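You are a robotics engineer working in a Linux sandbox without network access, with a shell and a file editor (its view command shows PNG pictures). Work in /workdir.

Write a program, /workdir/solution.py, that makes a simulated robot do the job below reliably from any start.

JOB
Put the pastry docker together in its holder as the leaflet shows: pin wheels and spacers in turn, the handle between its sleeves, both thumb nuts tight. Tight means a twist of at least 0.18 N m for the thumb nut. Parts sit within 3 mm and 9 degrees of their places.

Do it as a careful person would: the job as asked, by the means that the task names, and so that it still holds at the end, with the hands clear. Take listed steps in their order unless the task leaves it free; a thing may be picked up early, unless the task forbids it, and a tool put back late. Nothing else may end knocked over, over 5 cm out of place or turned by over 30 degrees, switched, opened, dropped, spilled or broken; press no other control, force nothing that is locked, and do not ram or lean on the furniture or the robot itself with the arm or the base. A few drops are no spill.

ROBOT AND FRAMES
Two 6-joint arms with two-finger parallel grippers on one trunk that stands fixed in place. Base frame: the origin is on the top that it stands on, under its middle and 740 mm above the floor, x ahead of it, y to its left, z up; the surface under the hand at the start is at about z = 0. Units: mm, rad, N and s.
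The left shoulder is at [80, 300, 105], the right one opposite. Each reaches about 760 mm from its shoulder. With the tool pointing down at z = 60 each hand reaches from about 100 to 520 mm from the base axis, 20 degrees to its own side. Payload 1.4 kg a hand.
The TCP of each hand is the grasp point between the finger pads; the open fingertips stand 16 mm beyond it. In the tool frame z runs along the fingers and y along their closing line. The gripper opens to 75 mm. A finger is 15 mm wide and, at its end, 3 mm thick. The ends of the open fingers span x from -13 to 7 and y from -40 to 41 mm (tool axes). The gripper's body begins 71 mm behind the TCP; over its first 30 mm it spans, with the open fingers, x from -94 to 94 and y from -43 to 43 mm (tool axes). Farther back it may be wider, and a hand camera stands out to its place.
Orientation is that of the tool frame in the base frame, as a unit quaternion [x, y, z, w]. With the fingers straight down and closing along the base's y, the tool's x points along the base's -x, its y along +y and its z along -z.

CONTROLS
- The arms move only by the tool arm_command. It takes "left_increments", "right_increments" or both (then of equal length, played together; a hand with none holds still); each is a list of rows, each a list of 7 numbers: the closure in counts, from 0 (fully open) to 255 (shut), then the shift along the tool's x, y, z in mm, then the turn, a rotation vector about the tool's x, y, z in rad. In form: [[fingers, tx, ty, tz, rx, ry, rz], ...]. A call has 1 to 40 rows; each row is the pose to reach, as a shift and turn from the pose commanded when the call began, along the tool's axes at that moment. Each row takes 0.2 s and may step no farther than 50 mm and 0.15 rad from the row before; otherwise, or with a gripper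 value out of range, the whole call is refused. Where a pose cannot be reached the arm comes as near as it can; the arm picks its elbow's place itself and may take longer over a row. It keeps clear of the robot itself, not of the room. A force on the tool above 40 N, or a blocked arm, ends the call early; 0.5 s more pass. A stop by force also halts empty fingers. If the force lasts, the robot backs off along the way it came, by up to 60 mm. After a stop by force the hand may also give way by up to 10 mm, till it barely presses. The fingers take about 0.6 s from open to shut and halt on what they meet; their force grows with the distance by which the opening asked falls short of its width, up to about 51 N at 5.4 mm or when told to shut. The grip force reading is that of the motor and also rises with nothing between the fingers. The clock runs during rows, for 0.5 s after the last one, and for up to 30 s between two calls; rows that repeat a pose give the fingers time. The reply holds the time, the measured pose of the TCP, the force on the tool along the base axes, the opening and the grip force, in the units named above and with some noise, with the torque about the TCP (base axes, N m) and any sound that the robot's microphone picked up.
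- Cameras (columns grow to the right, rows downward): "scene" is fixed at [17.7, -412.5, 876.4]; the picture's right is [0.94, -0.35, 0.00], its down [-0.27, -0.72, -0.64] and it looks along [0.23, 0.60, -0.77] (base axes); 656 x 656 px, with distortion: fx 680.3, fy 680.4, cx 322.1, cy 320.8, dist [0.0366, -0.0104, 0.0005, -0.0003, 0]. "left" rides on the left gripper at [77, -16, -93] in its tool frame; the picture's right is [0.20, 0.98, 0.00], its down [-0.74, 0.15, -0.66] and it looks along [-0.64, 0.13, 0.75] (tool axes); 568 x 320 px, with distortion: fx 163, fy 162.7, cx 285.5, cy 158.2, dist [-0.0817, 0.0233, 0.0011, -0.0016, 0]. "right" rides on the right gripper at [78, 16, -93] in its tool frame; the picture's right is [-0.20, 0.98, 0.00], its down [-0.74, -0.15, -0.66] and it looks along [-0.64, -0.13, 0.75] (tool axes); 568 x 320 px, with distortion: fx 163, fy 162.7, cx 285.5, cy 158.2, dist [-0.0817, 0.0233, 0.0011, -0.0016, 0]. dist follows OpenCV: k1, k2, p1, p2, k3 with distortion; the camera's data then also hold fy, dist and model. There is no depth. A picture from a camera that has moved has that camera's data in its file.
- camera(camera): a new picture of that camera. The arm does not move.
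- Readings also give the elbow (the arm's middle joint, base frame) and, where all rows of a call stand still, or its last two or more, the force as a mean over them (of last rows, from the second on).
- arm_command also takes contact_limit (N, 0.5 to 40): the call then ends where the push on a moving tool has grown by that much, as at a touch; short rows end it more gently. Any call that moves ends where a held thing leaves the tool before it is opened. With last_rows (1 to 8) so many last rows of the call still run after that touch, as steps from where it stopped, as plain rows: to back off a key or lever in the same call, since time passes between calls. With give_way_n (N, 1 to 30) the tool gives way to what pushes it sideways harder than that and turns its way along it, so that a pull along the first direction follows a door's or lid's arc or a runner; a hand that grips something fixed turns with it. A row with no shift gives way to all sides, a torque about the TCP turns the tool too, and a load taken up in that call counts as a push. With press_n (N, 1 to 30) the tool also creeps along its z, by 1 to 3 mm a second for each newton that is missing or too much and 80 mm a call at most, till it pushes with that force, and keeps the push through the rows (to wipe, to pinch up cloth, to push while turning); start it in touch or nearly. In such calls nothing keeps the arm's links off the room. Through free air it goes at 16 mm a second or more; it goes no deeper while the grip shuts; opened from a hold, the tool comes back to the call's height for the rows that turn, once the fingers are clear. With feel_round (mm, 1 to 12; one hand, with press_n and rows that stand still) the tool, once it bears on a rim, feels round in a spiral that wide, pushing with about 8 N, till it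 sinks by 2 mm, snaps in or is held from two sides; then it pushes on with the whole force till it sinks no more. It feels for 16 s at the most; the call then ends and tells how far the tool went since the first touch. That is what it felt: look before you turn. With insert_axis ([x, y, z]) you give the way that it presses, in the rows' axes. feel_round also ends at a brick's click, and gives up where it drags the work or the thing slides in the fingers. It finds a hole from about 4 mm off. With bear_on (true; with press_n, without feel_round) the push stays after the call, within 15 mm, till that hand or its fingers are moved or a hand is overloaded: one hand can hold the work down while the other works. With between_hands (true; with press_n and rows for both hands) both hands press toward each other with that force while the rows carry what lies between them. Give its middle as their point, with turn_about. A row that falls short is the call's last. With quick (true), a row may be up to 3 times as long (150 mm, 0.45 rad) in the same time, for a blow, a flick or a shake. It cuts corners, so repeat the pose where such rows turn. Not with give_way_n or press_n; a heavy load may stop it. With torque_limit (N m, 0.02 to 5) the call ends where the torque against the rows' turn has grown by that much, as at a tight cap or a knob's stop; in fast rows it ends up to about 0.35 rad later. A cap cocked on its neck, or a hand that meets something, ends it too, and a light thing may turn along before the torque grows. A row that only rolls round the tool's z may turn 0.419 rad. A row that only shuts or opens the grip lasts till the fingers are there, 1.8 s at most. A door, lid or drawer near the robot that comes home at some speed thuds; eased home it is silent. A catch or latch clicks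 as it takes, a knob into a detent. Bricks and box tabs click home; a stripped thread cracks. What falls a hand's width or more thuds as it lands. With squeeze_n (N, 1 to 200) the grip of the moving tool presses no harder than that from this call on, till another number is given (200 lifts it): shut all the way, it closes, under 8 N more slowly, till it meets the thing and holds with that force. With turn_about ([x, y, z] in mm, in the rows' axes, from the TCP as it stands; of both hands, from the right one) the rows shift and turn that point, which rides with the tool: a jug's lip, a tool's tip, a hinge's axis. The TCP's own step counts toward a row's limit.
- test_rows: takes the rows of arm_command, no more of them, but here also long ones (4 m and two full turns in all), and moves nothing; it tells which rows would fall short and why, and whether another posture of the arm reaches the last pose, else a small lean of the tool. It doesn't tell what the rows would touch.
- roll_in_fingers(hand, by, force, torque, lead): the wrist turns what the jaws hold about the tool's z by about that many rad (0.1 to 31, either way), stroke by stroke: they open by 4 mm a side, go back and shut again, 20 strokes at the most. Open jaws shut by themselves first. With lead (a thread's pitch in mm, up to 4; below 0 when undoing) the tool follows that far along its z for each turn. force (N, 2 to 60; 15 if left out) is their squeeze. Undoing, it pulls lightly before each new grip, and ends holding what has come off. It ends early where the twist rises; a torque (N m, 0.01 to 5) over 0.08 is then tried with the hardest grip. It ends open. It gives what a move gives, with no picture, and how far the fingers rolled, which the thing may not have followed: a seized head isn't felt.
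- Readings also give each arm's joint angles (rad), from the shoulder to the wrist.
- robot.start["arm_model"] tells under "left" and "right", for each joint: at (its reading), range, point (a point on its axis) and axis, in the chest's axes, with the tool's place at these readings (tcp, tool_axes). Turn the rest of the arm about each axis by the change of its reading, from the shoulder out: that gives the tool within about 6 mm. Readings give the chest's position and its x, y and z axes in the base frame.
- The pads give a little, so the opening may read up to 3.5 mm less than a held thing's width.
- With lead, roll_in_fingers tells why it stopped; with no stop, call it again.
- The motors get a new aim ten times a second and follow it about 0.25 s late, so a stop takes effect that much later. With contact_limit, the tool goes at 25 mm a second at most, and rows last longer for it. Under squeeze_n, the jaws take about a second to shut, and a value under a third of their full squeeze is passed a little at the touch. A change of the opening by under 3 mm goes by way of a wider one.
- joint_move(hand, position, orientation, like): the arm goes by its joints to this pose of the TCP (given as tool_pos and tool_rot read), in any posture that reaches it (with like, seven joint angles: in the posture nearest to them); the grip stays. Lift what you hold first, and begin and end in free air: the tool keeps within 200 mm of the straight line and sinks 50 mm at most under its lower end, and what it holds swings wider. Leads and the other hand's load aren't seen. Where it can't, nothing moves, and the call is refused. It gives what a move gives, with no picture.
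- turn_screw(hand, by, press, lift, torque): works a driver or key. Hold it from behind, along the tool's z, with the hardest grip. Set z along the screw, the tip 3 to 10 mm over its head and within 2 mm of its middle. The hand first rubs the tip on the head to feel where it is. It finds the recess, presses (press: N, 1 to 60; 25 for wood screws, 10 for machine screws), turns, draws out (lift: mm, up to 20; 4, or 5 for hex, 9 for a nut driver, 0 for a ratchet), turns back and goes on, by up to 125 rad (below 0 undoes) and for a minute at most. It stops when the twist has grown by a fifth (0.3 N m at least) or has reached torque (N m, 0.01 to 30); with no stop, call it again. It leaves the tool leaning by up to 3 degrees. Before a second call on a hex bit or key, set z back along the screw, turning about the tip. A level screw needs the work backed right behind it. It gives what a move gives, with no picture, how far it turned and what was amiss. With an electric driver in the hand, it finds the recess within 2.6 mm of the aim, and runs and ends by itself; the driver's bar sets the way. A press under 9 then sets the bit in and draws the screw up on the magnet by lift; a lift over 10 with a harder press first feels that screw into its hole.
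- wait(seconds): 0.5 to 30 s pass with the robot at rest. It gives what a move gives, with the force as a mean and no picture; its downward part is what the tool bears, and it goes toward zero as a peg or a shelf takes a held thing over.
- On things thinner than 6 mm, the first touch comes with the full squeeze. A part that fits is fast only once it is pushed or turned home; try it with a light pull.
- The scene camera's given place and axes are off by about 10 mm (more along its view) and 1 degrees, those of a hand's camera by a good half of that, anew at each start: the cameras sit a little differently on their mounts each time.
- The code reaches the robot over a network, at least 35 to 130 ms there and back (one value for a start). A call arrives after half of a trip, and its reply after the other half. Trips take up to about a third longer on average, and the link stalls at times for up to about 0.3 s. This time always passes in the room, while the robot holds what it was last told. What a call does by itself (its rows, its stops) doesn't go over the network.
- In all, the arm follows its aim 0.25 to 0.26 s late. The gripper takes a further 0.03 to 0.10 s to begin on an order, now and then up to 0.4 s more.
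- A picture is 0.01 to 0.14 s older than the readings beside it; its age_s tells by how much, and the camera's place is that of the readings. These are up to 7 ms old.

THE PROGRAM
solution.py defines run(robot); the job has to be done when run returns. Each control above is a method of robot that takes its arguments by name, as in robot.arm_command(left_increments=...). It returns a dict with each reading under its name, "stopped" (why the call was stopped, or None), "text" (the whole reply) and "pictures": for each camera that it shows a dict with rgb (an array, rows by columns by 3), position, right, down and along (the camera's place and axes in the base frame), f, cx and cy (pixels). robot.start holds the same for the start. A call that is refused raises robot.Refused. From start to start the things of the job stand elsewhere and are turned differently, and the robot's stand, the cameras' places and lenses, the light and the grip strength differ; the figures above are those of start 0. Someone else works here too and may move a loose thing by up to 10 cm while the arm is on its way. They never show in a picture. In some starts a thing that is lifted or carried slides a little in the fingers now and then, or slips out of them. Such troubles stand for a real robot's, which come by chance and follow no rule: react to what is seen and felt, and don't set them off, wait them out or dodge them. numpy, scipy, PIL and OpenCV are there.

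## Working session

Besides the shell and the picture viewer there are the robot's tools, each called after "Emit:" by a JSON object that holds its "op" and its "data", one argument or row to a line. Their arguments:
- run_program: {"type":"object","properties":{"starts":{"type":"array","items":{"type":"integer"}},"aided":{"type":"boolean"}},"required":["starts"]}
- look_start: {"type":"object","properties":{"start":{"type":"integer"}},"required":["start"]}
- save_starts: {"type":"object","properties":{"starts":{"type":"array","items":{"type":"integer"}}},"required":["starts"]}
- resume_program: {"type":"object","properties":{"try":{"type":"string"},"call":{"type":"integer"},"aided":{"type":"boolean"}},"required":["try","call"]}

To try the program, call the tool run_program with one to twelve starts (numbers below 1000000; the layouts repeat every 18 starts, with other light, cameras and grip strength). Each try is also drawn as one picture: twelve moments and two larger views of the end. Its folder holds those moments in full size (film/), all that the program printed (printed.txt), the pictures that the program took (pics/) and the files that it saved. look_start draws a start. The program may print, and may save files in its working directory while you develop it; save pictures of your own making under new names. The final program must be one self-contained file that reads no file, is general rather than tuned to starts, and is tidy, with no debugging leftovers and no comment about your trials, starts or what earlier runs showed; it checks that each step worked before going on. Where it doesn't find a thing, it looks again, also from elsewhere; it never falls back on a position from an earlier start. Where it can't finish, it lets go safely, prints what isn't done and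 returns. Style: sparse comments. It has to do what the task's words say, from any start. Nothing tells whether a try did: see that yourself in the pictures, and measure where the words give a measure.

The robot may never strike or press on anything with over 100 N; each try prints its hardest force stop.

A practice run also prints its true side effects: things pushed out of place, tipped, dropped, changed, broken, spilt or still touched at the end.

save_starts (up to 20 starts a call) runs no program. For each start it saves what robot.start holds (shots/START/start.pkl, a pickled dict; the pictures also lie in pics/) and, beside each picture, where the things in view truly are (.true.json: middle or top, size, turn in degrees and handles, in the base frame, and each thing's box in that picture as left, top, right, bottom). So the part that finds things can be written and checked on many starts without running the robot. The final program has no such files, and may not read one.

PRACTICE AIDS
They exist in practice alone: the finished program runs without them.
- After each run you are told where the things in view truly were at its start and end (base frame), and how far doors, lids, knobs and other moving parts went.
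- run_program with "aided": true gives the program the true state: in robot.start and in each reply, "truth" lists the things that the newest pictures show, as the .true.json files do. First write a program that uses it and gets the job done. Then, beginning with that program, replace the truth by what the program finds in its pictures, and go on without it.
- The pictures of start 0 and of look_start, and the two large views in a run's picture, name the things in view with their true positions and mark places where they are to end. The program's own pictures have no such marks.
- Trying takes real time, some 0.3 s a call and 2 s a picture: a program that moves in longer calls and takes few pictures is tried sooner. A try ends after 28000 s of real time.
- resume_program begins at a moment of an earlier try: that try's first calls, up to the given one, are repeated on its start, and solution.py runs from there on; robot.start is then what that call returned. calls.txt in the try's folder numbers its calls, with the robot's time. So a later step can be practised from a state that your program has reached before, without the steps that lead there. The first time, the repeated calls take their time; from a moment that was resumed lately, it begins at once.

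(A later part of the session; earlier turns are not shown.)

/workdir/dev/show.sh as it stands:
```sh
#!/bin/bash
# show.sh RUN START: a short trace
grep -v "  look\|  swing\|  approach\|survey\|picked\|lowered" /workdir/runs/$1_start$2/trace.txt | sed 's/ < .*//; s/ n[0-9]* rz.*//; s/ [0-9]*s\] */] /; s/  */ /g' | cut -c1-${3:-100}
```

Emit:
{"op": "run_program", "data": {
  "starts": [1,2,3,5,7,8,9,10,12,13,15,16]
}}

```text
start 1: the program ran to its end; ended at 848 s after 640 calls; force stops 0; side effects: none; picture: runs/041_start1/film.png
truly, at the start (base frame, mm): docker frame middle [328.0, -9.0, 24.0], turned -161.0 degrees; pin wheel middle [170.0, 414.0, 7.0], turned 74.0 degrees; spacer ring middle [149.0, 240.0, 6.0], turned 79.0 degrees; pin wheel middle [116.0, 559.0, 7.0], turned 140.0 degrees; spacer ring middle [391.0, 267.0, 6.0], turned 27.0 degrees; pin wheel middle [219.0, 640.0, 7.0], turned 109.0 degrees; spacer ring middle [248.0, 437.0, 6.0], turned -106.0 degrees; pin wheel middle [209.0, 558.0, 7.0], turned -179.0 degrees; spacer ring middle [369.0, 475.0, 6.0], turned -102.0 degrees; pin wheel middle [346.0, 555.0, 7.0], turned 82.0 degrees; long sleeve middle [259.0, 163.0, 24.0], turned 127.0 degrees; long sleeve middle [436.0, 216.0, 24.0], turned -137.0 degrees; docker handle middle [119.0, 45.0, 12.0], turned -59.0 degrees; cheek plate middle [324.0, 399.0, 16.0], turned -77.0 degrees; thumb nut middle [289.0, 298.0, 7.0], turned 69.0 degrees; thumb nut middle [378.0, 208.0, 7.0], turned 64.0 degrees
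truly, at the end (base frame, mm): docker frame middle [231.0, 320.0, 86.0], turned -89.0 degrees; pin wheel middle [168.0, 414.0, 7.0], turned 76.0 degrees; spacer ring middle [149.0, 240.0, 6.0], turned 79.0 degrees; pin wheel middle [116.0, 559.0, 7.0], turned 140.0 degrees; spacer ring middle [391.0, 267.0, 6.0], turned 27.0 degrees; pin wheel middle [219.0, 640.0, 7.0], turned 109.0 degrees; spacer ring middle [231.0, 348.0, 35.0], turned 173.0 degrees; pin wheel middle [209.0, 558.0, 7.0], turned -179.0 degrees; spacer ring middle [369.0, 475.0, 6.0], turned -102.0 degrees; pin wheel middle [346.0, 555.0, 7.0], turned 82.0 degrees; long sleeve middle [259.0, 163.0, 24.0], turned 127.0 degrees; long sleeve middle [231.0, 292.0, 51.0], turned -114.0 degrees; docker handle middle [119.0, 45.0, 12.0], turned -59.0 degrees; cheek plate middle [231.0, 320.0, 152.0], turned -90.0 degrees; thumb nut middle [289.0, 298.0, 7.0], turned 69.0 degrees; thumb nut middle [372.0, 209.0, 7.0], turned 93.0 degrees
enough
done 4 [640 848s] cpu 46 heard [(509, ' thud')]
[472 618s] SETBACK the spacer would not go on < insert<fit_part<advance<mount<experiment<r
[530 705s] SETBACK let go < pick<fetch<advance<mount<experiment<run<run<<module><_run_code
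[579 773s] SETBACK let go < pick<fetch<advance<mount<experiment<run<run<<module><_run_code
[637 845s] SETBACK let go < pick<fetch<advance<mount<experiment<run<run<<module><_run_code

start 2: the program ran to its end; ended at 540 s after 389 calls; force stops 0; side effects: none; picture: runs/041_start2/film.png
truly, at the start (base frame, mm): docker frame middle [354.0, -154.0, 24.0], turned -178.0 degrees; pin wheel middle [156.0, 242.0, 7.0], turned 61.0 degrees; spacer ring middle [313.0, 567.0, 6.0], turned -87.0 degrees; pin wheel middle [250.0, 318.0, 7.0], turned 128.0 degrees; spacer ring middle [121.0, 590.0, 6.0], turned -57.0 degrees; pin wheel middle [262.0, 439.0, 7.0], turned 152.0 degrees; spacer ring middle [166.0, 467.0, 6.0], turned -80.0 degrees; pin wheel middle [344.0, 495.0, 7.0], turned -178.0 degrees; spacer ring middle [454.0, 350.0, 6.0], turned 63.0 degrees; pin wheel middle [390.0, 354.0, 7.0], turned -168.0 degrees; long sleeve middle [342.0, 205.0, 24.0], turned 115.0 degrees; long sleeve middle [446.0, 146.0, 24.0], turned 67.0 degrees; docker handle middle [125.0, 6.0, 12.0], turned 89.0 degrees; cheek plate middle [416.0, 225.0, 16.0], turned -116.0 degrees; thumb nut middle [261.0, 35.0, 7.0], turned 37.0 degrees; thumb nut middle [340.0, 60.0, 7.0], turned 122.0 degrees
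truly, at the end (base frame, mm): docker frame middle [281.0, 170.0, 86.0], turned -89.0 degrees; pin wheel middle [156.0, 242.0, 7.0], turned 61.0 degrees; spacer ring middle [313.0, 567.0, 6.0], turned -87.0 degrees; pin wheel middle [250.0, 318.0, 7.0], turned 128.0 degrees; spacer ring middle [121.0, 590.0, 6.0], turned -57.0 degrees; pin wheel middle [262.0, 439.0, 7.0], turned 152.0 degrees; spacer ring middle [166.0, 467.0, 6.0], turned -80.0 degrees; pin wheel middle [344.0, 495.0, 7.0], turned -178.0 degrees; spacer ring middle [281.0, 198.0, 35.0], turned 60.0 degrees; pin wheel middle [390.0, 354.0, 7.0], turned -168.0 degrees; long sleeve middle [342.0, 205.0, 24.0], turned 115.0 degrees; long sleeve middle [282.0, 142.0, 51.0], turned 87.0 degrees; docker handle middle [125.0, 6.0, 12.0], turned 89.0 degrees; cheek plate middle [281.0, 170.0, 152.0], turned 91.0 degrees; thumb nut middle [281.0, 198.0, 161.0], turned 37.0 degrees; thumb nut middle [340.0, 60.0, 7.0], turned 122.0 degrees
done 5 [389 540s] cpu 23 heard []

start 3: the program ran to its end; ended at 905 s after 640 calls; force stops 0; side effects: none; picture: runs/041_start3/film.png
truly, at the start (base frame, mm): docker frame middle [439.0, -248.0, 24.0], turned 165.0 degrees; pin wheel middle [196.0, 187.0, 7.0], turned 120.0 degrees; spacer ring middle [448.0, 2.0, 6.0], turned -85.0 degrees; pin wheel middle [264.0, 292.0, 7.0], turned 128.0 degrees; pin wheel middle [290.0, 427.0, 7.0], turned 141.0 degrees; spacer ring middle [337.0, 158.0, 6.0], turned 144.0 degrees; pin wheel middle [369.0, 341.0, 7.0], turned -175.0 degrees; spacer ring middle [396.0, 448.0, 6.0], turned -56.0 degrees; pin wheel middle [369.0, 266.0, 7.0], turned -6.0 degrees; long sleeve middle [386.0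, -5.0, 24.0], turned 90.0 degrees; long sleeve middle [490.0, -1.0, 24.0], turned 106.0 degrees; docker handle middle [266.0, -112.0, 12.0], turned -99.0 degrees; cheek plate middle [420.0, 105.0, 16.0], turned -76.0 degrees; thumb nut middle [374.0, -52.0, 7.0], turned 113.0 degrees; thumb nut middle [445.0, -55.0, 7.0], turned 83.0 degrees; drying board middle [437.0, -255.0, 10.0], turned -105.0 degrees
truly, at the end (base frame, mm): docker frame middle [281.0, 70.0, 86.0], turned -90.0 degrees; pin wheel middle [196.0, 187.0, 7.0], turned 120.0 degrees; spacer ring middle [448.0, 2.0, 6.0], turned -85.0 degrees; pin wheel middle [264.0, 292.0, 7.0], turned 128.0 degrees; pin wheel middle [290.0, 427.0, 7.0], turned 141.0 degrees; spacer ring middle [337.0, 158.0, 6.0], turned 144.0 degrees; pin wheel middle [369.0, 341.0, 7.0], turned -175.0 degrees; spacer ring middle [280.0, 98.0, 35.0], turned -152.0 degrees; pin wheel middle [369.0, 266.0, 7.0], turned -6.0 degrees; long sleeve middle [386.0, -5.0, 24.0], turned 90.0 degrees; long sleeve middle [281.0, 42.0, 51.0], turned 141.0 degrees; docker handle middle [266.0, -112.0, 12.0], turned -99.0 degrees; cheek plate middle [281.0, 70.0, 152.0], turned -91.0 degrees; thumb nut middle [374.0, -52.0, 7.0], turned 113.0 degrees; thumb nut middle [174.0, 94.0, 13.0], turned 1.0 degrees; cube tin middle [241.0, -400.0, 28.0], turned -93.0 degrees
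enough
done 4 [640 905s] cpu 28 heard []
[229 313s] SETBACK let go < pick<fetch<advance<mount<experiment<run<run<<module><_run_code
[357 464s] SETBACK let go < pick<fetch<advance<mount<experiment<run<run<<module><_run_code
[606 846s] SETBACK the nut turns without taking < screw<mount<experiment<run<run<<module><
[637 900s] SETBACK the nut lies otherwise than it seemed < pick<pick<fetch<advance<mount<e

start 5: the program ran to its end; ended at 962 s after 640 calls; force stops 0; side effects: none; picture: runs/041_start5/film.png
truly, at the start (base frame, mm): docker frame middle [413.0, 75.0, 24.0], turned -175.0 degrees; pin wheel middle [241.0, 498.0, 7.0], turned 87.0 degrees; spacer ring middle [82.0, 690.0, 6.0], turned 23.0 degrees; pin wheel middle [239.0, 595.0, 7.0], turned 108.0 degrees; spacer ring middle [383.0, 506.0, 6.0], turned -49.0 degrees; pin wheel middle [285.0, 726.0, 7.0], turned 173.0 degrees; spacer ring middle [151.0, 575.0, 6.0], turned 113.0 degrees; pin wheel middle [442.0, 609.0, 7.0], turned 152.0 degrees; spacer ring middle [248.0, 801.0, 6.0], turned 89.0 degrees; pin wheel middle [451.0, 471.0, 7.0], turned -163.0 degrees; long sleeve middle [407.0, 290.0, 24.0], turned 27.0 degrees; long sleeve middle [434.0, 192.0, 24.0], turned 102.0 degrees; docker handle middle [182.0, 191.0, 12.0], turned -74.0 degrees; cheek plate middle [399.0, 375.0, 16.0], turned -70.0 degrees; thumb nut middle [258.0, 280.0, 7.0], turned 79.0 degrees; cocoa dough coil middle [376.0, -345.0, 22.0], turned -130.0 degrees
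truly, at the end (base frame, mm): docker frame middle [281.0, 370.0, 86.0], turned -91.0 degrees; pin wheel middle [241.0, 498.0, 7.0], turned 87.0 degrees; spacer ring middle [282.0, 398.0, 35.0], turned -26.0 degrees; pin wheel middle [239.0, 595.0, 7.0], turned 108.0 degrees; spacer ring middle [383.0, 506.0, 6.0], turned -49.0 degrees; pin wheel middle [285.0, 726.0, 7.0], turned 173.0 degrees; spacer ring middle [151.0, 575.0, 6.0], turned 113.0 degrees; pin wheel middle [442.0, 609.0, 7.0], turned 152.0 degrees; spacer ring middle [248.0, 801.0, 6.0], turned 89.0 degrees; pin wheel middle [451.0, 471.0, 7.0], turned -163.0 degrees; long sleeve middle [407.0, 290.0, 24.0], turned 27.0 degrees; long sleeve middle [281.0, 342.0, 51.0], turned -24.0 degrees; docker handle middle [182.0, 191.0, 12.0], turned -74.0 degrees; cheek plate middle [280.0, 370.0, 152.0], turned -91.0 degrees; thumb nut middle [258.0, 280.0, 7.0], turned 79.0 degrees; thumb nut middle [281.0, 398.0, 162.0], turned 40.0 degrees
enough
done 4 [640 962s] cpu 40 heard []
[274 390s] SETBACK the plate was missed < pick<pick<fetch<advance<mount<experiment<run<run
[279 397s] SETBACK the plate is gone from its place < pick<pick<fetch<advance<mount<experi
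[329 458s] SETBACK let go < pick<fetch<advance<mount<experiment<run<run<<module><_run_code
[513 756s] SETBACK the nut turns without taking < screw<mount<experiment<run<run<<module><

start 7: the program ran to its end; ended at 528 s after 372 calls; force stops 0; side effects: none; picture: runs/041_start7/film.png
truly, at the start (base frame, mm): docker frame middle [398.0, -231.0, 24.0], turned 179.0 degrees; pin wheel middle [192.0, 205.0, 7.0], turned 94.0 degrees; spacer ring middle [127.0, 113.0, 6.0], turned -111.0 degrees; pin wheel middle [248.0, 292.0, 7.0], turned 117.0 degrees; spacer ring middle [462.0, 49.0, 6.0], turned -83.0 degrees; pin wheel middle [294.0, 439.0, 7.0], turned 131.0 degrees; spacer ring middle [505.0, 362.0, 6.0], turned -132.0 degrees; pin wheel middle [417.0, 342.0, 7.0], turned 146.0 degrees; spacer ring middle [613.0, 338.0, 6.0], turned 158.0 degrees; pin wheel middle [290.0, 203.0, 7.0], turned -179.0 degrees; long sleeve middle [404.0, 67.0, 24.0], turned -48.0 degrees; long sleeve middle [465.0, -55.0, 24.0], turned 94.0 degrees; docker handle middle [168.0, -160.0, 12.0], turned -126.0 degrees; cheek plate middle [379.0, 154.0, 16.0], turned -75.0 degrees; thumb nut middle [426.0, 4.0, 7.0], turned 90.0 degrees; thumb nut middle [338.0, -61.0, 7.0], turned -77.0 degrees
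truly, at the end (base frame, mm): docker frame middle [281.0, 70.0, 86.0], turned -91.0 degrees; pin wheel middle [192.0, 205.0, 7.0], turned 94.0 degrees; spacer ring middle [127.0, 113.0, 6.0], turned -111.0 degrees; pin wheel middle [248.0, 292.0, 7.0], turned 117.0 degrees; spacer ring middle [282.0, 98.0, 35.0], turned -81.0 degrees; pin wheel middle [294.0, 439.0, 7.0], turned 131.0 degrees; spacer ring middle [505.0, 362.0, 6.0], turned -132.0 degrees; pin wheel middle [417.0, 342.0, 7.0], turned 146.0 degrees; spacer ring middle [613.0, 338.0, 6.0], turned 158.0 degrees; pin wheel middle [290.0, 203.0, 7.0], turned -179.0 degrees; long sleeve middle [404.0, 67.0, 24.0], turned -48.0 degrees; long sleeve middle [281.0, 42.0, 51.0], turned 99.0 degrees; docker handle middle [168.0, -160.0, 12.0], turned -126.0 degrees; cheek plate middle [281.0, 70.0, 152.0], turned -92.0 degrees; thumb nut middle [281.0, 98.0, 161.0], turned 61.0 degrees; thumb nut middle [338.0, -61.0, 7.0], turned -77.0 degrees
done 5 [372 528s] cpu 19 heard []

start 8: the program ran to its end; ended at 929 s after 640 calls; force stops 0; side effects: none; picture: runs/041_start8/film.png
truly, at the start (base frame, mm): docker frame middle [421.0, -321.0, 24.0], turned 165.0 degrees; pin wheel middle [147.0, 41.0, 7.0], turned 62.0 degrees; spacer ring middle [194.0, -68.0, 6.0], turned 98.0 degrees; pin wheel middle [250.0, 107.0, 7.0], turned 136.0 degrees; spacer ring middle [356.0, 77.0, 6.0], turned -2.0 degrees; pin wheel middle [156.0, 285.0, 7.0], turned 147.0 degrees; spacer ring middle [484.0, 338.0, 6.0], turned 14.0 degrees; pin wheel middle [246.0, 201.0, 7.0], turned 167.0 degrees; spacer ring middle [105.0, 180.0, 6.0], turned 120.0 degrees; pin wheel middle [386.0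, 190.0, 7.0], turned -170.0 degrees; long sleeve middle [409.0, -47.0, 24.0], turned 120.0 degrees; long sleeve middle [422.0, -159.0, 24.0], turned 118.0 degrees; docker handle middle [144.0, -143.0, 12.0], turned -164.0 degrees; cheek plate middle [346.0, -36.0, 16.0], turned -90.0 degrees; thumb nut middle [261.0, -129.0, 7.0], turned 73.0 degrees; thumb nut middle [310.0, -236.0, 7.0], turned 76.0 degrees
truly, at the end (base frame, mm): docker frame middle [281.0, -30.0, 86.0], turned -90.0 degrees; pin wheel middle [147.0, 41.0, 7.0], turned 62.0 degrees; spacer ring middle [109.0, -27.0, 6.0], turned 96.0 degrees; pin wheel middle [250.0, 107.0, 7.0], turned 136.0 degrees; spacer ring middle [356.0, 77.0, 6.0], turned -2.0 degrees; pin wheel middle [156.0, 285.0, 7.0], turned 147.0 degrees; spacer ring middle [282.0, -2.0, 35.0], turned -37.0 degrees; pin wheel middle [246.0, 201.0, 7.0], turned 167.0 degrees; spacer ring middle [105.0, 180.0, 6.0], turned 120.0 degrees; pin wheel middle [386.0, 190.0, 7.0], turned -170.0 degrees; long sleeve middle [282.0, -58.0, 51.0], turned 84.0 degrees; long sleeve middle [423.0, -160.0, 24.0], turned 119.0 degrees; cheek plate middle [281.0, -30.0, 152.0], turned -92.0 degrees; thumb nut middle [261.0, -129.0, 7.0], turned 73.0 degrees; thumb nut middle [281.0, -2.0, 161.0], turned 170.0 degrees; small drying board middle [344.0, -37.0, 7.0], turned -89.0 degrees
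enough
done 4 [640 929s] cpu 39 heard []
[437 629s] SETBACK let go < pick<fetch<advance<mount<experiment<run<run<<module><_run_code
[457 652s] SETBACK the nut was missed < pick<pick<fetch<advance<mount<experiment<run<run<<
[471 664s] SETBACK the nut was missed < pick<pick<fetch<advance<mount<experiment<run<run<<
[476 669s] SETBACK the nut is gone from its place < pick<pick<fetch<advance<mount<experime

start 9: the program ran to its end; ended at 519 s after 375 calls; force stops 0; side effects: none; picture: runs/041_start9/film.png
truly, at the start (base frame, mm): docker frame middle [387.0, -327.0, 24.0], turned 176.0 degrees; pin wheel middle [175.0, 9.0, 7.0], turned 96.0 degrees; spacer ring middle [355.0, 31.0, 6.0], turned 149.0 degrees; pin wheel middle [249.0, 106.0, 7.0], turned 131.0 degrees; spacer ring middle [351.0, 348.0, 6.0], turned 99.0 degrees; pin wheel middle [243.0, 256.0, 7.0], turned 143.0 degrees; spacer ring middle [467.0, 228.0, 6.0], turned 177.0 degrees; pin wheel middle [350.0, 250.0, 7.0], turned 140.0 degrees; spacer ring middle [138.0, 126.0, 6.0], turned -134.0 degrees; pin wheel middle [364.0, 139.0, 7.0], turned -143.0 degrees; long sleeve middle [355.0, -53.0, 24.0], turned -15.0 degrees; long sleeve middle [482.0, -121.0, 24.0], turned 62.0 degrees; docker handle middle [175.0, -352.0, 12.0], turned -91.0 degrees; cheek plate middle [428.0, 33.0, 16.0], turned -76.0 degrees; thumb nut middle [342.0, -159.0, 7.0], turned 83.0 degrees; thumb nut middle [243.0, -214.0, 7.0], turned 71.0 degrees
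truly, at the end (base frame, mm): docker frame middle [281.0, -30.0, 86.0], turned -91.0 degrees; pin wheel middle [175.0, 9.0, 7.0], turned 96.0 degrees; spacer ring middle [282.0, -2.0, 35.0], turned 137.0 degrees; pin wheel middle [249.0, 106.0, 7.0], turned 131.0 degrees; spacer ring middle [351.0, 348.0, 6.0], turned 99.0 degrees; pin wheel middle [243.0, 256.0, 7.0], turned 143.0 degrees; spacer ring middle [467.0, 228.0, 6.0], turned 177.0 degrees; pin wheel middle [350.0, 250.0, 7.0], turned 140.0 degrees; spacer ring middle [138.0, 126.0, 6.0], turned -134.0 degrees; pin wheel middle [364.0, 139.0, 7.0], turned -143.0 degrees; long sleeve middle [281.0, -57.0, 51.0], turned 8.0 degrees; long sleeve middle [482.0, -121.0, 24.0], turned 62.0 degrees; docker handle middle [175.0, -352.0, 12.0], turned -91.0 degrees; cheek plate middle [281.0, -30.0, 152.0], turned -91.0 degrees; thumb nut middle [342.0, -159.0, 7.0], turned 83.0 degrees; thumb nut middle [281.0, -2.0, 161.0], turned 65.0 degrees
done 5 [375 518s] cpu 21 heard []

start 10: the program ran to its end; ended at 667 s after 485 calls; force stops 0; side effects: none; picture: runs/041_start10/film.png
truly, at the start (base frame, mm): docker frame middle [458.0, -445.0, 24.0], turned 168.0 degrees; pin wheel middle [250.0, 6.0, 7.0], turned 86.0 degrees; spacer ring middle [500.0, -210.0, 6.0], turned 171.0 degrees; pin wheel middle [192.0, 84.0, 7.0], turned 96.0 degrees; spacer ring middle [197.0, -122.0, 6.0], turned 49.0 degrees; pin wheel middle [300.0, 229.0, 7.0], turned 146.0 degrees; spacer ring middle [419.0, 225.0, 6.0], turned 68.0 degrees; pin wheel middle [474.0, 82.0, 7.0], turned 167.0 degrees; spacer ring middle [462.0, 0.0, 6.0], turned -108.0 degrees; pin wheel middle [386.0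, 50.0, 7.0], turned -178.0 degrees; long sleeve middle [296.0, -241.0, 24.0], turned 93.0 degrees; long sleeve middle [428.0, -267.0, 24.0], turned 71.0 degrees; docker handle middle [209.0, -391.0, 12.0], turned -151.0 degrees; cheek plate middle [417.0, -83.0, 16.0], turned -125.0 degrees; thumb nut middle [306.0, -295.0, 7.0], turned -59.0 degrees; thumb nut middle [429.0, -218.0, 7.0], turned 101.0 degrees
truly, at the end (base frame, mm): docker frame middle [281.0, -130.0, 86.0], turned -91.0 degrees; pin wheel middle [250.0, 6.0, 7.0], turned 86.0 degrees; spacer ring middle [500.0, -210.0, 6.0], turned 171.0 degrees; pin wheel middle [192.0, 84.0, 7.0], turned 96.0 degrees; spacer ring middle [281.0, -102.0, 35.0], turned 47.0 degrees; pin wheel middle [300.0, 229.0, 7.0], turned 146.0 degrees; spacer ring middle [419.0, 225.0, 6.0], turned 68.0 degrees; pin wheel middle [474.0, 82.0, 7.0], turned 167.0 degrees; spacer ring middle [462.0, 0.0, 6.0], turned -108.0 degrees; pin wheel middle [386.0, 50.0, 7.0], turned -178.0 degrees; long sleeve middle [281.0, -159.0, 51.0], turned 178.0 degrees; long sleeve middle [428.0, -267.0, 24.0], turned 71.0 degrees; docker handle middle [209.0, -391.0, 12.0], turned -151.0 degrees; cheek plate middle [281.0, -130.0, 152.0], turned -91.0 degrees; thumb nut middle [281.0, -102.0, 161.0], turned -36.0 degrees; thumb nut middle [429.0, -218.0, 7.0], turned 101.0 degrees
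done 5 [485 667s] cpu 30 heard [(243, ' thud')]
[135 190s] SETBACK let go < pick<fetch<advance<mount<experiment<run<run<<module><_run_code
[216 299s] SETBACK let go < pick<fetch<advance<mount<experiment<run<run<<module><_run_code
[261 358s] SETBACK let go < pick<fetch<advance<mount<experiment<run<run<<module><_run_code
[307 418s] SETBACK let go < pick<fetch<advance<mount<experiment<run<run<<module><_run_code

start 12: the program ran to its end; ended at 597 s after 398 calls; force stops 0; side effects: none; picture: runs/041_start12/film.png
truly, at the start (base frame, mm): docker frame middle [437.0, -329.0, 24.0], turned -180.0 degrees; pin wheel middle [263.0, 105.0, 7.0], turned 105.0 degrees; spacer ring middle [152.0, 52.0, 6.0], turned 36.0 degrees; pin wheel middle [263.0, 195.0, 7.0], turned 113.0 degrees; spacer ring middle [212.0, -23.0, 6.0], turned -69.0 degrees; pin wheel middle [183.0, 323.0, 7.0], turned 122.0 degrees; spacer ring middle [122.0, 122.0, 6.0], turned 68.0 degrees; pin wheel middle [378.0, 257.0, 7.0], turned 82.0 degrees; spacer ring middle [452.0, 134.0, 6.0], turned 170.0 degrees; pin wheel middle [361.0, 157.0, 7.0], turned -180.0 degrees; long sleeve middle [379.0, -50.0, 24.0], turned 80.0 degrees; long sleeve middle [460.0, -166.0, 24.0], turned 17.0 degrees; docker handle middle [281.0, -251.0, 12.0], turned 95.0 degrees; cheek plate middle [372.0, 32.0, 16.0], turned -110.0 degrees; thumb nut middle [450.0, -94.0, 7.0], turned 72.0 degrees; thumb nut middle [328.0, -75.0, 7.0], turned 128.0 degrees
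truly, at the end (base frame, mm): docker frame middle [281.0, -30.0, 86.0], turned -91.0 degrees; pin wheel middle [263.0, 105.0, 7.0], turned 105.0 degrees; spacer ring middle [281.0, -2.0, 35.0], turned 34.0 degrees; pin wheel middle [263.0, 195.0, 7.0], turned 113.0 degrees; spacer ring middle [212.0, -23.0, 6.0], turned -69.0 degrees; pin wheel middle [183.0, 323.0, 7.0], turned 122.0 degrees; spacer ring middle [122.0, 122.0, 6.0], turned 68.0 degrees; pin wheel middle [378.0, 257.0, 7.0], turned 82.0 degrees; spacer ring middle [452.0, 134.0, 6.0], turned 170.0 degrees; pin wheel middle [361.0, 157.0, 7.0], turned -180.0 degrees; long sleeve middle [280.0, -58.0, 51.0], turned 80.0 degrees; long sleeve middle [460.0, -166.0, 24.0], turned 17.0 degrees; docker handle middle [281.0, -251.0, 12.0], turned 95.0 degrees; cheek plate middle [281.0, -30.0, 152.0], turned -92.0 degrees; thumb nut middle [282.0, -2.0, 161.0], turned -15.0 degrees; thumb nut middle [328.0, -75.0, 7.0], turned 128.0 degrees
done 5 [398 597s] cpu 21 heard []
[226 312s] SETBACK the nut slipped out < check_hold<line_up<start_nut<fit_part<advance<mou

start 13: the program ran to its end; ended at 639 s after 462 calls; force stops 0; side effects: none; picture: runs/041_start13/film.png
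truly, at the start (base frame, mm): docker frame middle [445.0, -336.0, 24.0], turned 173.0 degrees; pin wheel middle [174.0, 58.0, 7.0], turned 55.0 degrees; spacer ring middle [389.0, -58.0, 6.0], turned 23.0 degrees; pin wheel middle [161.0, 222.0, 7.0], turned 128.0 degrees; spacer ring middle [433.0, -186.0, 6.0], turned -130.0 degrees; pin wheel middle [261.0, 168.0, 7.0], turned 127.0 degrees; spacer ring middle [212.0, -77.0, 6.0], turned 167.0 degrees; pin wheel middle [441.0, 227.0, 7.0], turned 136.0 degrees; spacer ring middle [451.0, 300.0, 6.0], turned -160.0 degrees; pin wheel middle [350.0, 156.0, 7.0], turned -158.0 degrees; long sleeve middle [438.0, 4.0, 24.0], turned 93.0 degrees; long sleeve middle [487.0, -93.0, 24.0], turned 95.0 degrees; docker handle middle [282.0, -271.0, 12.0], turned -102.0 degrees; cheek plate middle [367.0, 44.0, 16.0], turned -106.0 degrees; thumb nut middle [275.0, -163.0, 7.0], turned 98.0 degrees; thumb nut middle [379.0, -216.0, 7.0], turned 19.0 degrees
truly, at the end (base frame, mm): docker frame middle [281.0, -30.0, 86.0], turned -91.0 degrees; pin wheel middle [174.0, 58.0, 7.0], turned 55.0 degrees; spacer ring middle [389.0, -58.0, 6.0], turned 23.0 degrees; pin wheel middle [161.0, 222.0, 7.0], turned 128.0 degrees; spacer ring middle [281.0, -2.0, 35.0], turned -130.0 degrees; pin wheel middle [261.0, 168.0, 7.0], turned 127.0 degrees; spacer ring middle [212.0, -77.0, 6.0], turned 167.0 degrees; pin wheel middle [441.0, 227.0, 7.0], turned 136.0 degrees; spacer ring middle [451.0, 300.0, 6.0], turned -160.0 degrees; pin wheel middle [350.0, 156.0, 7.0], turned -158.0 degrees; long sleeve middle [280.0, -58.0, 51.0], turned 88.0 degrees; long sleeve middle [487.0, -93.0, 24.0], turned 95.0 degrees; docker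 handle middle [282.0, -271.0, 12.0], turned -102.0 degrees; cheek plate middle [280.0, -30.0, 152.0], turned -91.0 degrees; thumb nut middle [275.0, -163.0, 7.0], turned 98.0 degrees; thumb nut middle [281.0, -2.0, 161.0], turned 53.0 degrees
done 5 [462 639s] cpu 22 heard []

start 15: the program ran to its end; ended at 784 s after 536 calls; force stops 0; side effects: none; picture: runs/041_start15/film.png
truly, at the start (base frame, mm): docker frame middle [419.0, -164.0, 24.0], turned 180.0 degrees; pin wheel middle [205.0, 229.0, 7.0], turned 94.0 degrees; spacer ring middle [348.0, 251.0, 6.0], turned 99.0 degrees; pin wheel middle [266.0, 336.0, 7.0], turned 102.0 degrees; spacer ring middle [338.0, 154.0, 6.0], turned -81.0 degrees; spacer ring middle [434.0, 330.0, 6.0], turned 38.0 degrees; pin wheel middle [419.0, 454.0, 7.0], turned 152.0 degrees; pin wheel middle [350.0, 314.0, 7.0], turned 180.0 degrees; long sleeve middle [443.0, 91.0, 24.0], turned 78.0 degrees; long sleeve middle [436.0, 14.0, 24.0], turned 66.0 degrees; docker handle middle [266.0, -43.0, 12.0], turned -75.0 degrees; cheek plate middle [446.0, 211.0, 16.0], turned -122.0 degrees; thumb nut middle [352.0, 82.0, 7.0], turned -46.0 degrees; thumb nut middle [255.0, 68.0, 7.0], turned 53.0 degrees; cube tin middle [341.0, -300.0, 28.0], turned -88.0 degrees; cube tin middle [341.0, -395.0, 28.0], turned -95.0 degrees
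truly, at the end (base frame, mm): docker frame middle [281.0, 170.0, 86.0], turned -89.0 degrees; pin wheel middle [205.0, 229.0, 7.0], turned 94.0 degrees; spacer ring middle [348.0, 251.0, 6.0], turned 99.0 degrees; pin wheel middle [266.0, 336.0, 7.0], turned 102.0 degrees; spacer ring middle [338.0, 154.0, 6.0], turned -81.0 degrees; pin wheel middle [141.0, 463.0, 7.0], turned -103.0 degrees; spacer ring middle [281.0, 198.0, 35.0], turned 47.0 degrees; pin wheel middle [419.0, 454.0, 7.0], turned 152.0 degrees; spacer ring middle [127.0, 351.0, 6.0], turned -111.0 degrees; pin wheel middle [350.0, 314.0, 7.0], turned 180.0 degrees; long sleeve middle [281.0, 142.0, 51.0], turned 33.0 degrees; long sleeve middle [436.0, 14.0, 24.0], turned 66.0 degrees; docker handle middle [266.0, -43.0, 12.0], turned -75.0 degrees; cheek plate middle [281.0, 171.0, 152.0], turned -89.0 degrees; thumb nut middle [281.0, 198.0, 161.0], turned -28.0 degrees; thumb nut middle [254.0, 62.0, 7.0], turned 45.0 degrees
done 5 [536 784s] cpu 28 heard [(241, ' thud')]
[202 285s] SETBACK let go < pick<fetch<advance<mount<experiment<run<run<<module><_run_code
[262 384s] SETBACK let go < pick<fetch<advance<mount<experiment<run<run<<module><_run_code
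[328 470s] SETBACK let go < pick<fetch<advance<mount<experiment<run<run<<module><_run_code
[353 510s] SETBACK the nut is held awkwardly < seat_pose<line_up<start_nut<fit_part<advanc

start 16: the program ran to its end; ended at 716 s after 484 calls; force stops 0; side effects: none; picture: runs/041_start16/film.png
truly, at the start (base frame, mm): docker frame middle [371.0, -255.0, 24.0], turned 151.0 degrees; pin wheel middle [180.0, 102.0, 7.0], turned 100.0 degrees; spacer ring middle [452.0, 334.0, 6.0], turned 8.0 degrees; pin wheel middle [251.0, 206.0, 7.0], turned 133.0 degrees; spacer ring middle [292.0, 361.0, 6.0], turned 34.0 degrees; pin wheel middle [212.0, 397.0, 7.0], turned 122.0 degrees; spacer ring middle [430.0, 157.0, 6.0], turned 39.0 degrees; pin wheel middle [365.0, 378.0, 7.0], turned -170.0 degrees; spacer ring middle [78.0, 73.0, 6.0], turned 156.0 degrees; pin wheel middle [371.0, 243.0, 7.0], turned -148.0 degrees; long sleeve middle [444.0, -16.0, 24.0], turned 84.0 degrees; long sleeve middle [472.0, 27.0, 24.0], turned 103.0 degrees; docker handle middle [234.0, -116.0, 12.0], turned -67.0 degrees; cheek plate middle [352.0, 69.0, 16.0], turned -61.0 degrees; thumb nut middle [335.0, -20.0, 7.0], turned 83.0 degrees; thumb nut middle [325.0, -106.0, 7.0], turned 149.0 degrees
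truly, at the end (base frame, mm): docker frame middle [281.0, 70.0, 86.0], turned -91.0 degrees; pin wheel middle [180.0, 102.0, 7.0], turned 100.0 degrees; spacer ring middle [452.0, 334.0, 6.0], turned 8.0 degrees; pin wheel middle [251.0, 206.0, 7.0], turned 133.0 degrees; spacer ring middle [292.0, 361.0, 6.0], turned 34.0 degrees; pin wheel middle [212.0, 397.0, 7.0], turned 122.0 degrees; spacer ring middle [282.0, 98.0, 35.0], turned 168.0 degrees; pin wheel middle [365.0, 378.0, 7.0], turned -170.0 degrees; spacer ring middle [78.0, 73.0, 6.0], turned 156.0 degrees; pin wheel middle [371.0, 243.0, 7.0], turned -148.0 degrees; long sleeve middle [281.0, 42.0, 51.0], turned -129.0 degrees; long sleeve middle [473.0, 27.0, 24.0], turned 102.0 degrees; docker handle middle [234.0, -116.0, 12.0], turned -67.0 degrees; cheek plate middle [280.0, 71.0, 152.0], turned -91.0 degrees; thumb nut middle [335.0, -20.0, 7.0], turned 83.0 degrees; thumb nut middle [281.0, 98.0, 161.0], turned 129.0 degrees
done 5 [484 716s] cpu 25 heard []
[134 195s] SETBACK let go < pick<fetch<advance<mount<experiment<run<run<<module><_run_code
[182 268s] SETBACK let go < pick<fetch<advance<mount<experiment<run<run<<module><_run_code
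[230 348s] SETBACK let go < pick<fetch<advance<mount<experiment<run<run<<module><_run_code
[297 435s] SETBACK let go < pick<fetch<advance<mount<experiment<run<run<<module><_run_code
```

```bash
cd /workdir; grep -H RETEST runs/041_start*/trace.txt | cut -c10-300; for s in 1; do dev/show.sh 041 $s 110; done
```

```text
start10/trace.txt:[482 660s] RETEST -1 -0.08 -0.01 0.02 | -1:0.15 -2:0.51 -5:0.69 -8:0.56 -10:0.65 -12:0.66 -14:0.69 -16:0.76 -18:0.81 -20:0.81 -22:0.80 -24:0.78
start12/trace.txt:[395 590s] RETEST -1 -0.03 0.10 0.02 | -1:0.27 -3:0.51 -6:0.54 -8:0.47 -10:0.55 -12:0.48 -14:0.52 -16:0.70 -18:0.63 -20:0.73 -22:0.72 -24:0.69
start13/trace.txt:[459 632s] RETEST -1 -0.06 0.04 0.01 | -1:0.34 -3:0.58 -5:0.66 -8:0.72 -10:0.74 -12:0.75 -14:0.83 -16:0.81 -18:0.85 -20:0.87 -23:0.83 -24:0.90
start15/trace.txt:[533 778s] RETEST 1 0.03 -0.07 -0.02 | 1:-0.15 2:-0.51 6:-0.46 8:-0.42 10:-0.30 12:-0.29 14:-0.32 16:-0.26 18:-0.31 20:-0.20 22:-0.21 24:-0.18
start16/trace.txt:[481 709s] RETEST -1 -0.06 0.00 0.06 | -1:0.26 -2:0.67 -5:0.58 -8:0.72 -10:0.84 -12:0.64 -14:0.62 -16:0.58 -19:0.62 -20:0.54 -22:0.48 -25:0.48
start2/trace.txt:[386 534s] RETEST 1 0.09 0.01 -0.05 | 1:-0.04 3:-0.40 5:-0.51 8:-0.37 10:-0.33 12:-0.40 14:-0.26 16:-0.23 18:-0.21 20:-0.25 22:-0.15 24:-0.18
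start7/trace.txt:[369 520s] RETEST -1 -0.07 0.03 0.06 | -1:0.36 -2:0.46 -6:0.49 -8:0.71 -10:0.65 -12:0.74 -14:0.69 -16:0.68 -18:0.74 -20:0.71 -22:0.81 -24:0.92
start9/trace.txt:[372 512s] RETEST -1 -0.01 0.02 0.02 | -1:0.24 -3:0.63 -6:0.59 -7:0.70 -10:0.63 -12:0.72 -14:0.72 -16:0.90 -18:0.81 -20:0.85 -22:0.74 -24:0.93
[100] === step 0 frame
[100] pick frame [336.9 -19.1 24. ] right tilt 26
[103] refind frame True 0.53 [ 0.1 0.2 -0. ]
[110] hold_out [260. -30. 55.]
[113] pick frame [267.4 -27.8 111.8] left tilt 26
[116] refind frame True 0.76 [-0.2 0.7 0. ]
[125] SETBACK no free way
[132] sink 18.2 -> -0.2 (aim 0.5) (6,) [-0.9 -0.8]
[133] enter frame
[136] confirm frame 0.83
[136] === step 1 spacer
[139] pick spacer [269.4 430.3 6. ] left tilt 32
[142] refind spacer True 0.87 [-0.1 -0. -0. ]
[150] DROP spacer 30 [263.8 426.8 81. ]
[152] SETBACK let go
[155] SEARCH spacer [264.3 428.2 81.5]
[220] FOUND True spacer [228.5 409.2 6. ] [-0. 0. 1.] 0.58
[220] pick spacer [228.5 409.2 6. ] left tilt 24
[224] refind spacer True 0.56 [-3.6 -3. 5. ]
[224] SETBACK the spacer lies otherwise than it seemed
[225] pick spacer [224.7 405.7 11. ] left tilt 15
[228] refind spacer True 0.75 [ 0.5 -0.2 -0. ]
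[237] set_down spacer [309.2 499.2 10.8]
[246] sink 63.6 -> -1.2 (aim -1.0) (3,) [-0.6 1.3]
[248] pick spacer [304.2 495.8 10.8] left tilt 18
[251] refind spacer True 0.87 [ 0.1 -0.2 -0. ]
[269] NOTE left hand out of reach, approached as far as the arm can: row 1 (row 1: the arm would meet the robo
[269] sink 141.5 -> 141.7 (aim 116.0) (4,) [ 0.1 -0.3]
[274] NOTE left hand out of reach, approached as far as the arm can: row 1 (row 1: the arm would meet the robo
[275] NOTE left hand out of reach, approached as far as the arm can: row 1 (row 1: the arm would meet the robo
[276] NOTE left hand out of reach, approached as far as the arm can: row 1 (row 1: the arm would meet the robo
[277] NOTE left hand out of reach, approached as far as the arm can: row 1 (row 1: the arm would meet the robo
[278] NOTE left hand out of reach, approached as far as the arm can: row 1 (row 1: the arm would meet the robo
[278] sink 144.9 -> 144.9 (aim 116.0) (4,) [ 3.8 -2.8]
[287] NOTE left hand out of reach, approached as far as the arm can: row 4 (row 4: the arm would meet the robo
[288] NOTE left hand out of reach, approached as far as the arm can: row 1 (row 1: the arm would meet the robo
[288] sink 140.1 -> 131.8 (aim 116.0) (4,) [-0.2 0.5]
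[289] NOTE left hand out of reach, approached as far as the arm can: row 1 (row 1: the arm would meet the robo
[290] NOTE left hand out of reach, approached as far as the arm can: row 1 (row 1: the arm would meet the robo
[291] NOTE left hand out of reach, approached as far as the arm can: row 1 (row 1: the arm would meet the robo
[292] NOTE left hand out of reach, approached as far as the arm can: row 1 (row 1: the arm would meet the robo
[292] sink 131.8 -> 131.8 (aim 116.0) (5, (1.2, 2, 3)) [-0.2 0.5]
[301] NOTE left hand out of reach, approached as far as the arm can: row 1 (row 1: the arm would meet the robo
[301] sink 142.2 -> 142.2 (aim 116.0) (4,) [ 1.9 -2. ]
[305] NOTE left hand out of reach, approached as far as the arm can: row 1 (row 1: the arm would meet the robo
[306] NOTE left hand out of reach, approached as far as the arm can: row 1 (row 1: the arm would meet the robo
[307] NOTE left hand out of reach, approached as far as the arm can: row 1 (row 1: the arm would meet the robo
[308] NOTE left hand out of reach, approached as far as the arm can: row 1 (row 1: the arm would meet the robo
[309] NOTE left hand out of reach, approached as far as the arm can: row 1 (row 1: the arm would meet the robo
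[310] NOTE left hand out of reach, approached as far as the arm can: row 1 (row 1: the arm would meet the robo
[310] sink 145.8 -> 145.8 (aim 116.0) (4,) [ 4.4 -3.1]
[316] NOTE left hand out of reach, approached as far as the arm can: row 1 (row 1: joint 6 at its end (1 is at
[319] NOTE left hand out of reach, approached as far as the arm can: row 4 (row 4: the arm would meet the robo
[320] NOTE left hand out of reach, approached as far as the arm can: row 1 (row 1: the arm would meet the robo
[320] sink 139.2 -> 130.6 (aim 116.0) (4,) [-2.2 0.7]
[321] NOTE left hand out of reach, approached as far as the arm can: row 1 (row 1: the arm would meet the robo
[322] NOTE left hand out of reach, approached as far as the arm can: row 1 (row 1: the arm would meet the robo
[323] NOTE left hand out of reach, approached as far as the arm can: row 1 (row 1: the arm would meet the robo
[324] NOTE left hand out of reach, approached as far as the arm can: row 1 (row 1: the arm would meet the robo
[324] sink 130.6 -> 130.6 (aim 116.0) (5, (1.2, 2, 3)) [-2.2 0.7]
[328] SETBACK the hand did not get to its place
[331] SETBACK the arm fell short
[332] set_down spacer [260. 444. 10.8]
[334] SETBACK arm_command was refused: row 1 steps farther than a row can; nothing moved
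[339] SETBACK the arm fell short
[345] NOTE left hand out of reach, approached as far as the arm can: row 1 (row 1: the arm would meet the robo
[348] NOTE left hand out of reach, approached as far as the arm can: row 1 (row 1: the arm would meet the robo
[351] NOTE left hand out of reach, approached as far as the arm can: row 1 (row 1: the arm would meet the robo
[354] NOTE left hand out of reach, approached as far as the arm can: row 1 (row 1: the arm would meet the robo
[356] SETBACK the spacer could not be lined up
[358] set_down spacer [260. 444. 10.8]
[359] SETBACK the arm fell short
[360] NOTE left hand out of reach, approached as far as the arm can: row 22 (row 22: joint 6 at its end (1 is 
[361] SETBACK arm_command was refused: row 1 steps farther than a row can; nothing moved
[367] NOTE left hand out of reach, approached as far as the arm can: row 1 (row 1: the arm would meet the robo
[368] NOTE left hand out of reach, approached as far as the arm can: row 1 (row 1: the arm would meet the robo
[369] NOTE left hand out of reach, approached as far as the arm can: row 1 (row 1: the arm would meet the robo
[370] NOTE left hand out of reach, approached as far as the arm can: row 1 (row 1: the arm would meet the robo
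[371] NOTE left hand out of reach, approached as far as the arm can: row 1 (row 1: the arm would meet the robo
[372] NOTE left hand out of reach, approached as far as the arm can: row 1 (row 1: the arm would meet the robo
[372] sink 152.4 -> 152.4 (aim 116.0) (4,) [1.2 0.9]
[373] NOTE left hand out of reach, approached as far as the arm can: row 1 (row 1: the arm would meet the robo
[376] NOTE left hand out of reach, approached as far as the arm can: row 1 (row 1: the arm would meet the robo
[377] NOTE left hand out of reach, approached as far as the arm can: row 1 (row 1: the arm would meet the robo
[378] NOTE left hand out of reach, approached as far as the arm can: row 1 (row 1: the arm would meet the robo
[379] NOTE left hand out of reach, approached as far as the arm can: row 1 (row 1: the arm would meet the robo
[380] NOTE left hand out of reach, approached as far as the arm can: row 1 (row 1: the arm would meet the robo
[381] NOTE left hand out of reach, approached as far as the arm can: row 1 (row 1: the arm would meet the robo
[381] sink 150.7 -> 150.7 (aim 116.0) (4,) [3.6 0.2]
[382] NOTE left hand out of reach, approached as far as the arm can: row 2 (row 2: the arm would meet the robo
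[385] NOTE left hand out of reach, approached as far as the arm can: row 1 (row 1: the arm would meet the robo
[386] NOTE left hand out of reach, approached as far as the arm can: row 1 (row 1: the arm would meet the robo
[387] NOTE left hand out of reach, approached as far as the arm can: row 1 (row 1: the arm would meet the robo
[388] NOTE left hand out of reach, approached as far as the arm can: row 1 (row 1: the arm would meet the robo
[389] NOTE left hand out of reach, approached as far as the arm can: row 1 (row 1: the arm would meet the robo
[390] NOTE left hand out of reach, approached as far as the arm can: row 1 (row 1: the arm would meet the robo
[390] sink 150.8 -> 150.8 (aim 116.0) (4,) [-1.5 1.5]
[391] NOTE left hand out of reach, approached as far as the arm can: row 1 (row 1: the arm would meet the robo
[394] NOTE left hand out of reach, approached as far as the arm can: row 1 (row 1: the arm would meet the robo
[395] NOTE left hand out of reach, approached as far as the arm can: row 1 (row 1: the arm would meet the robo
[396] NOTE left hand out of reach, approached as far as the arm can: row 1 (row 1: the arm would meet the robo
[397] NOTE left hand out of reach, approached as far as the arm can: row 1 (row 1: the arm would meet the robo
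[398] NOTE left hand out of reach, approached as far as the arm can: row 1 (row 1: the arm would meet the robo
[399] NOTE left hand out of reach, approached as far as the arm can: row 1 (row 1: the arm would meet the robo
[399] sink 150.8 -> 150.8 (aim 116.0) (4,) [ 1.4 -2. ]
[400] NOTE left hand out of reach, approached as far as the arm can: row 1 (row 1: the arm would meet the robo
[403] NOTE left hand out of reach, approached as far as the arm can: row 1 (row 1: the arm would meet the robo
[404] NOTE left hand out of reach, approached as far as the arm can: row 1 (row 1: the arm would meet the robo
[405] NOTE left hand out of reach, approached as far as the arm can: row 1 (row 1: the arm would meet the robo
[406] NOTE left hand out of reach, approached as far as the arm can: row 1 (row 1: the arm would meet the robo
[407] NOTE left hand out of reach, approached as far as the arm can: row 1 (row 1: the arm would meet the robo
[408] NOTE left hand out of reach, approached as far as the arm can: row 1 (row 1: the arm would meet the robo
[408] sink 150.9 -> 150.9 (aim 116.0) (4,) [4. 2.]
[409] NOTE left hand out of reach, approached as far as the arm can: row 1 (row 1: the arm would meet the robo
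[412] NOTE left hand out of reach, approached as far as the arm can: row 1 (row 1: the arm can't take that pos
[413] NOTE left hand out of reach, approached as far as the arm can: row 1 (row 1: the arm would meet the robo
[414] NOTE left hand out of reach, approached as far as the arm can: row 1 (row 1: the arm can't take that pos
[415] NOTE left hand out of reach, approached as far as the arm can: row 1 (row 1: the arm can't take that pos
[416] NOTE left hand out of reach, approached as far as the arm can: row 1 (row 1: the arm would meet the robo
[417] NOTE left hand out of reach, approached as far as the arm can: row 1 (row 1: the arm would meet the robo
[417] sink 150.7 -> 150.7 (aim 116.0) (4,) [-4.6 -0.1]
[418] NOTE left hand out of reach, approached as far as the arm can: row 1 (row 1: the arm would meet the robo
[421] NOTE left hand out of reach, approached as far as the arm can: row 1 (row 1: the arm would meet the robo
[422] NOTE left hand out of reach, approached as far as the arm can: row 1 (row 1: the arm would meet the robo
[423] NOTE left hand out of reach, approached as far as the arm can: row 1 (row 1: the arm would meet the robo
[424] NOTE left hand out of reach, approached as far as the arm can: row 1 (row 1: the arm would meet the robo
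[425] NOTE left hand out of reach, approached as far as the arm can: row 1 (row 1: the arm would meet the robo
[426] NOTE left hand out of reach, approached as far as the arm can: row 1 (row 1: the arm would meet the robo
[426] sink 150.8 -> 150.8 (aim 116.0) (4,) [ 6. -1.3]
[427] NOTE left hand out of reach, approached as far as the arm can: row 1 (row 1: the arm would meet the robo
[430] NOTE left hand out of reach, approached as far as the arm can: row 1 (row 1: the arm would meet the robo
[431] NOTE left hand out of reach, approached as far as the arm can: row 1 (row 1: the arm would meet the robo
[432] NOTE left hand out of reach, approached as far as the arm can: row 1 (row 1: the arm would meet the robo
[433] NOTE left hand out of reach, approached as far as the arm can: row 1 (row 1: the arm would meet the robo
[434] NOTE left hand out of reach, approached as far as the arm can: row 1 (row 1: the arm would meet the robo
[435] NOTE left hand out of reach, approached as far as the arm can: row 1 (row 1: the arm would meet the robo
[435] sink 150.8 -> 150.8 (aim 116.0) (4,) [-0.6 3.2]
[436] NOTE left hand out of reach, approached as far as the arm can: row 1 (row 1: the arm would meet the robo
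[439] NOTE left hand out of reach, approached as far as the arm can: row 1 (row 1: the arm would meet the robo
[440] NOTE left hand out of reach, approached as far as the arm can: row 1 (row 1: the arm would meet the robo
[441] NOTE left hand out of reach, approached as far as the arm can: row 1 (row 1: the arm would meet the robo
[442] NOTE left hand out of reach, approached as far as the arm can: row 1 (row 1: the arm would meet the robo
[443] NOTE left hand out of reach, approached as far as the arm can: row 1 (row 1: the arm would meet the robo
[444] NOTE left hand out of reach, approached as far as the arm can: row 1 (row 1: the arm would meet the robo
[444] sink 150.8 -> 150.8 (aim 116.0) (4,) [-2.4 -2.7]
[445] NOTE left hand out of reach, approached as far as the arm can: row 1 (row 1: the arm would meet the robo
[448] NOTE left hand out of reach, approached as far as the arm can: row 1 (row 1: the arm would meet the robo
[449] NOTE left hand out of reach, approached as far as the arm can: row 1 (row 1: the arm would meet the robo
[450] NOTE left hand out of reach, approached as far as the arm can: row 1 (row 1: the arm would meet the robo
[451] NOTE left hand out of reach, approached as far as the arm can: row 1 (row 1: the arm would meet the robo
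[452] NOTE left hand out of reach, approached as far as the arm can: row 1 (row 1: the arm would meet the robo
[453] NOTE left hand out of reach, approached as far as the arm can: row 1 (row 1: the arm would meet the robo
[453] sink 150.8 -> 150.8 (aim 116.0) (4,) [8. 1.3]
[454] NOTE left hand out of reach, approached as far as the arm can: row 1 (row 1: the arm would meet the robo
[457] NOTE left hand out of reach, approached as far as the arm can: row 1 (row 1: the arm would meet the robo
[458] NOTE left hand out of reach, approached as far as the arm can: row 1 (row 1: the arm can't take that pos
[459] NOTE left hand out of reach, approached as far as the arm can: row 1 (row 1: the arm can't take that pos
[460] NOTE left hand out of reach, approached as far as the arm can: row 1 (row 1: the arm can't take that pos
[461] NOTE left hand out of reach, approached as far as the arm can: row 1 (row 1: the arm can't take that pos
[462] NOTE left hand out of reach, approached as far as the arm can: row 1 (row 1: the arm would meet the robo
[462] sink 150.5 -> 150.5 (aim 116.0) (4,) [-6.4 2.3]
[463] NOTE left hand out of reach, approached as far as the arm can: row 1 (row 1: the arm would meet the robo
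[466] NOTE left hand out of reach, approached as far as the arm can: row 1 (row 1: the arm would meet the robo
[467] NOTE left hand out of reach, approached as far as the arm can: row 1 (row 1: the arm would meet the robo
[468] NOTE left hand out of reach, approached as far as the arm can: row 1 (row 1: the arm would meet the robo
[469] NOTE left hand out of reach, approached as far as the arm can: row 1 (row 1: the arm would meet the robo
[470] NOTE left hand out of reach, approached as far as the arm can: row 1 (row 1: the arm would meet the robo
[471] NOTE left hand out of reach, approached as far as the arm can: row 1 (row 1: the arm would meet the robo
[471] sink 150.6 -> 150.6 (aim 116.0) (4,) [ 4.3 -3.1]
[472] NOTE left hand out of reach, approached as far as the arm can: row 1 (row 1: the arm would meet the robo
[472] SETBACK the spacer would not go on
[474] set_down spacer [264.2 445.8 10.8]
[484] sink 64.0 -> -1.5 (aim -1.0) (3,) [0.2 2.9]
[486] pick spacer [261.2 453.1 10.8] left tilt 35
[490] refind spacer True 0.97 [-0.1 0.3 -0. ]
[508] sink 141.3 -> 103.6 (aim 116.0) (4,) [ 0. -0.7]
[509] NOTE heard: thud
[509] enter spacer
[515] confirm spacer 0.91
[515] === step 2 sleeve
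[515] pick sleeve [451.7 203.3 24. ] left tilt 32
[518] refind sleeve True 0.71 [ 0. -0. -0.]
[528] DROP sleeve -30 [445.6 205.2 96.6]
[530] SETBACK let go
[533] SEARCH sleeve [446.6 204.6 97.5]
[539] FOUND True sleeve [454.8 184.2 24. ] [0. 0. 1.] 0.81
[539] pick sleeve [454.8 184.2 24. ] left tilt 32
[542] refind sleeve True 0.74 [ 0. -0. -0.]
[561] sink 142.5 -> 113.2 (aim 116.0) (4,) [0.3 0.9]
[563] enter sleeve
[566] confirm sleeve 0.65
[566] === step 3 plate
[566] pick plate [344.4 389.2 15.5] left tilt 19
[569] refind plate True 0.76 [ 0. 0. -0.]
[577] DROP plate 8 [340.1 388.8 88.9]
[579] SETBACK let go
[582] SEARCH plate [341.6 387.9 89.4]
[594] FOUND True plate [347.3 384.6 15.5] [ 0. -0. 1.] 0.63
[594] pick plate [347.3 384.6 15.5] left tilt 19
[597] refind plate True 0.72 [-0. 0.1 -0. ]
[617] sink 19.3 -> -1.8 (aim 0.5) (4,) [-0.2 -0.4]
[618] enter plate
[621] confirm plate 0.72
[621] === step 4 nut
[621] pick nut [393.3 197.2 7. ] left tilt 40
[624] refind nut True 0.81 [ 0.1 0. -0. ]
[635] DROP nut 8 [387.7 198.6 84.5]
[637] SETBACK let go
[640] SEARCH nut [388. 198.1 84.4]
```

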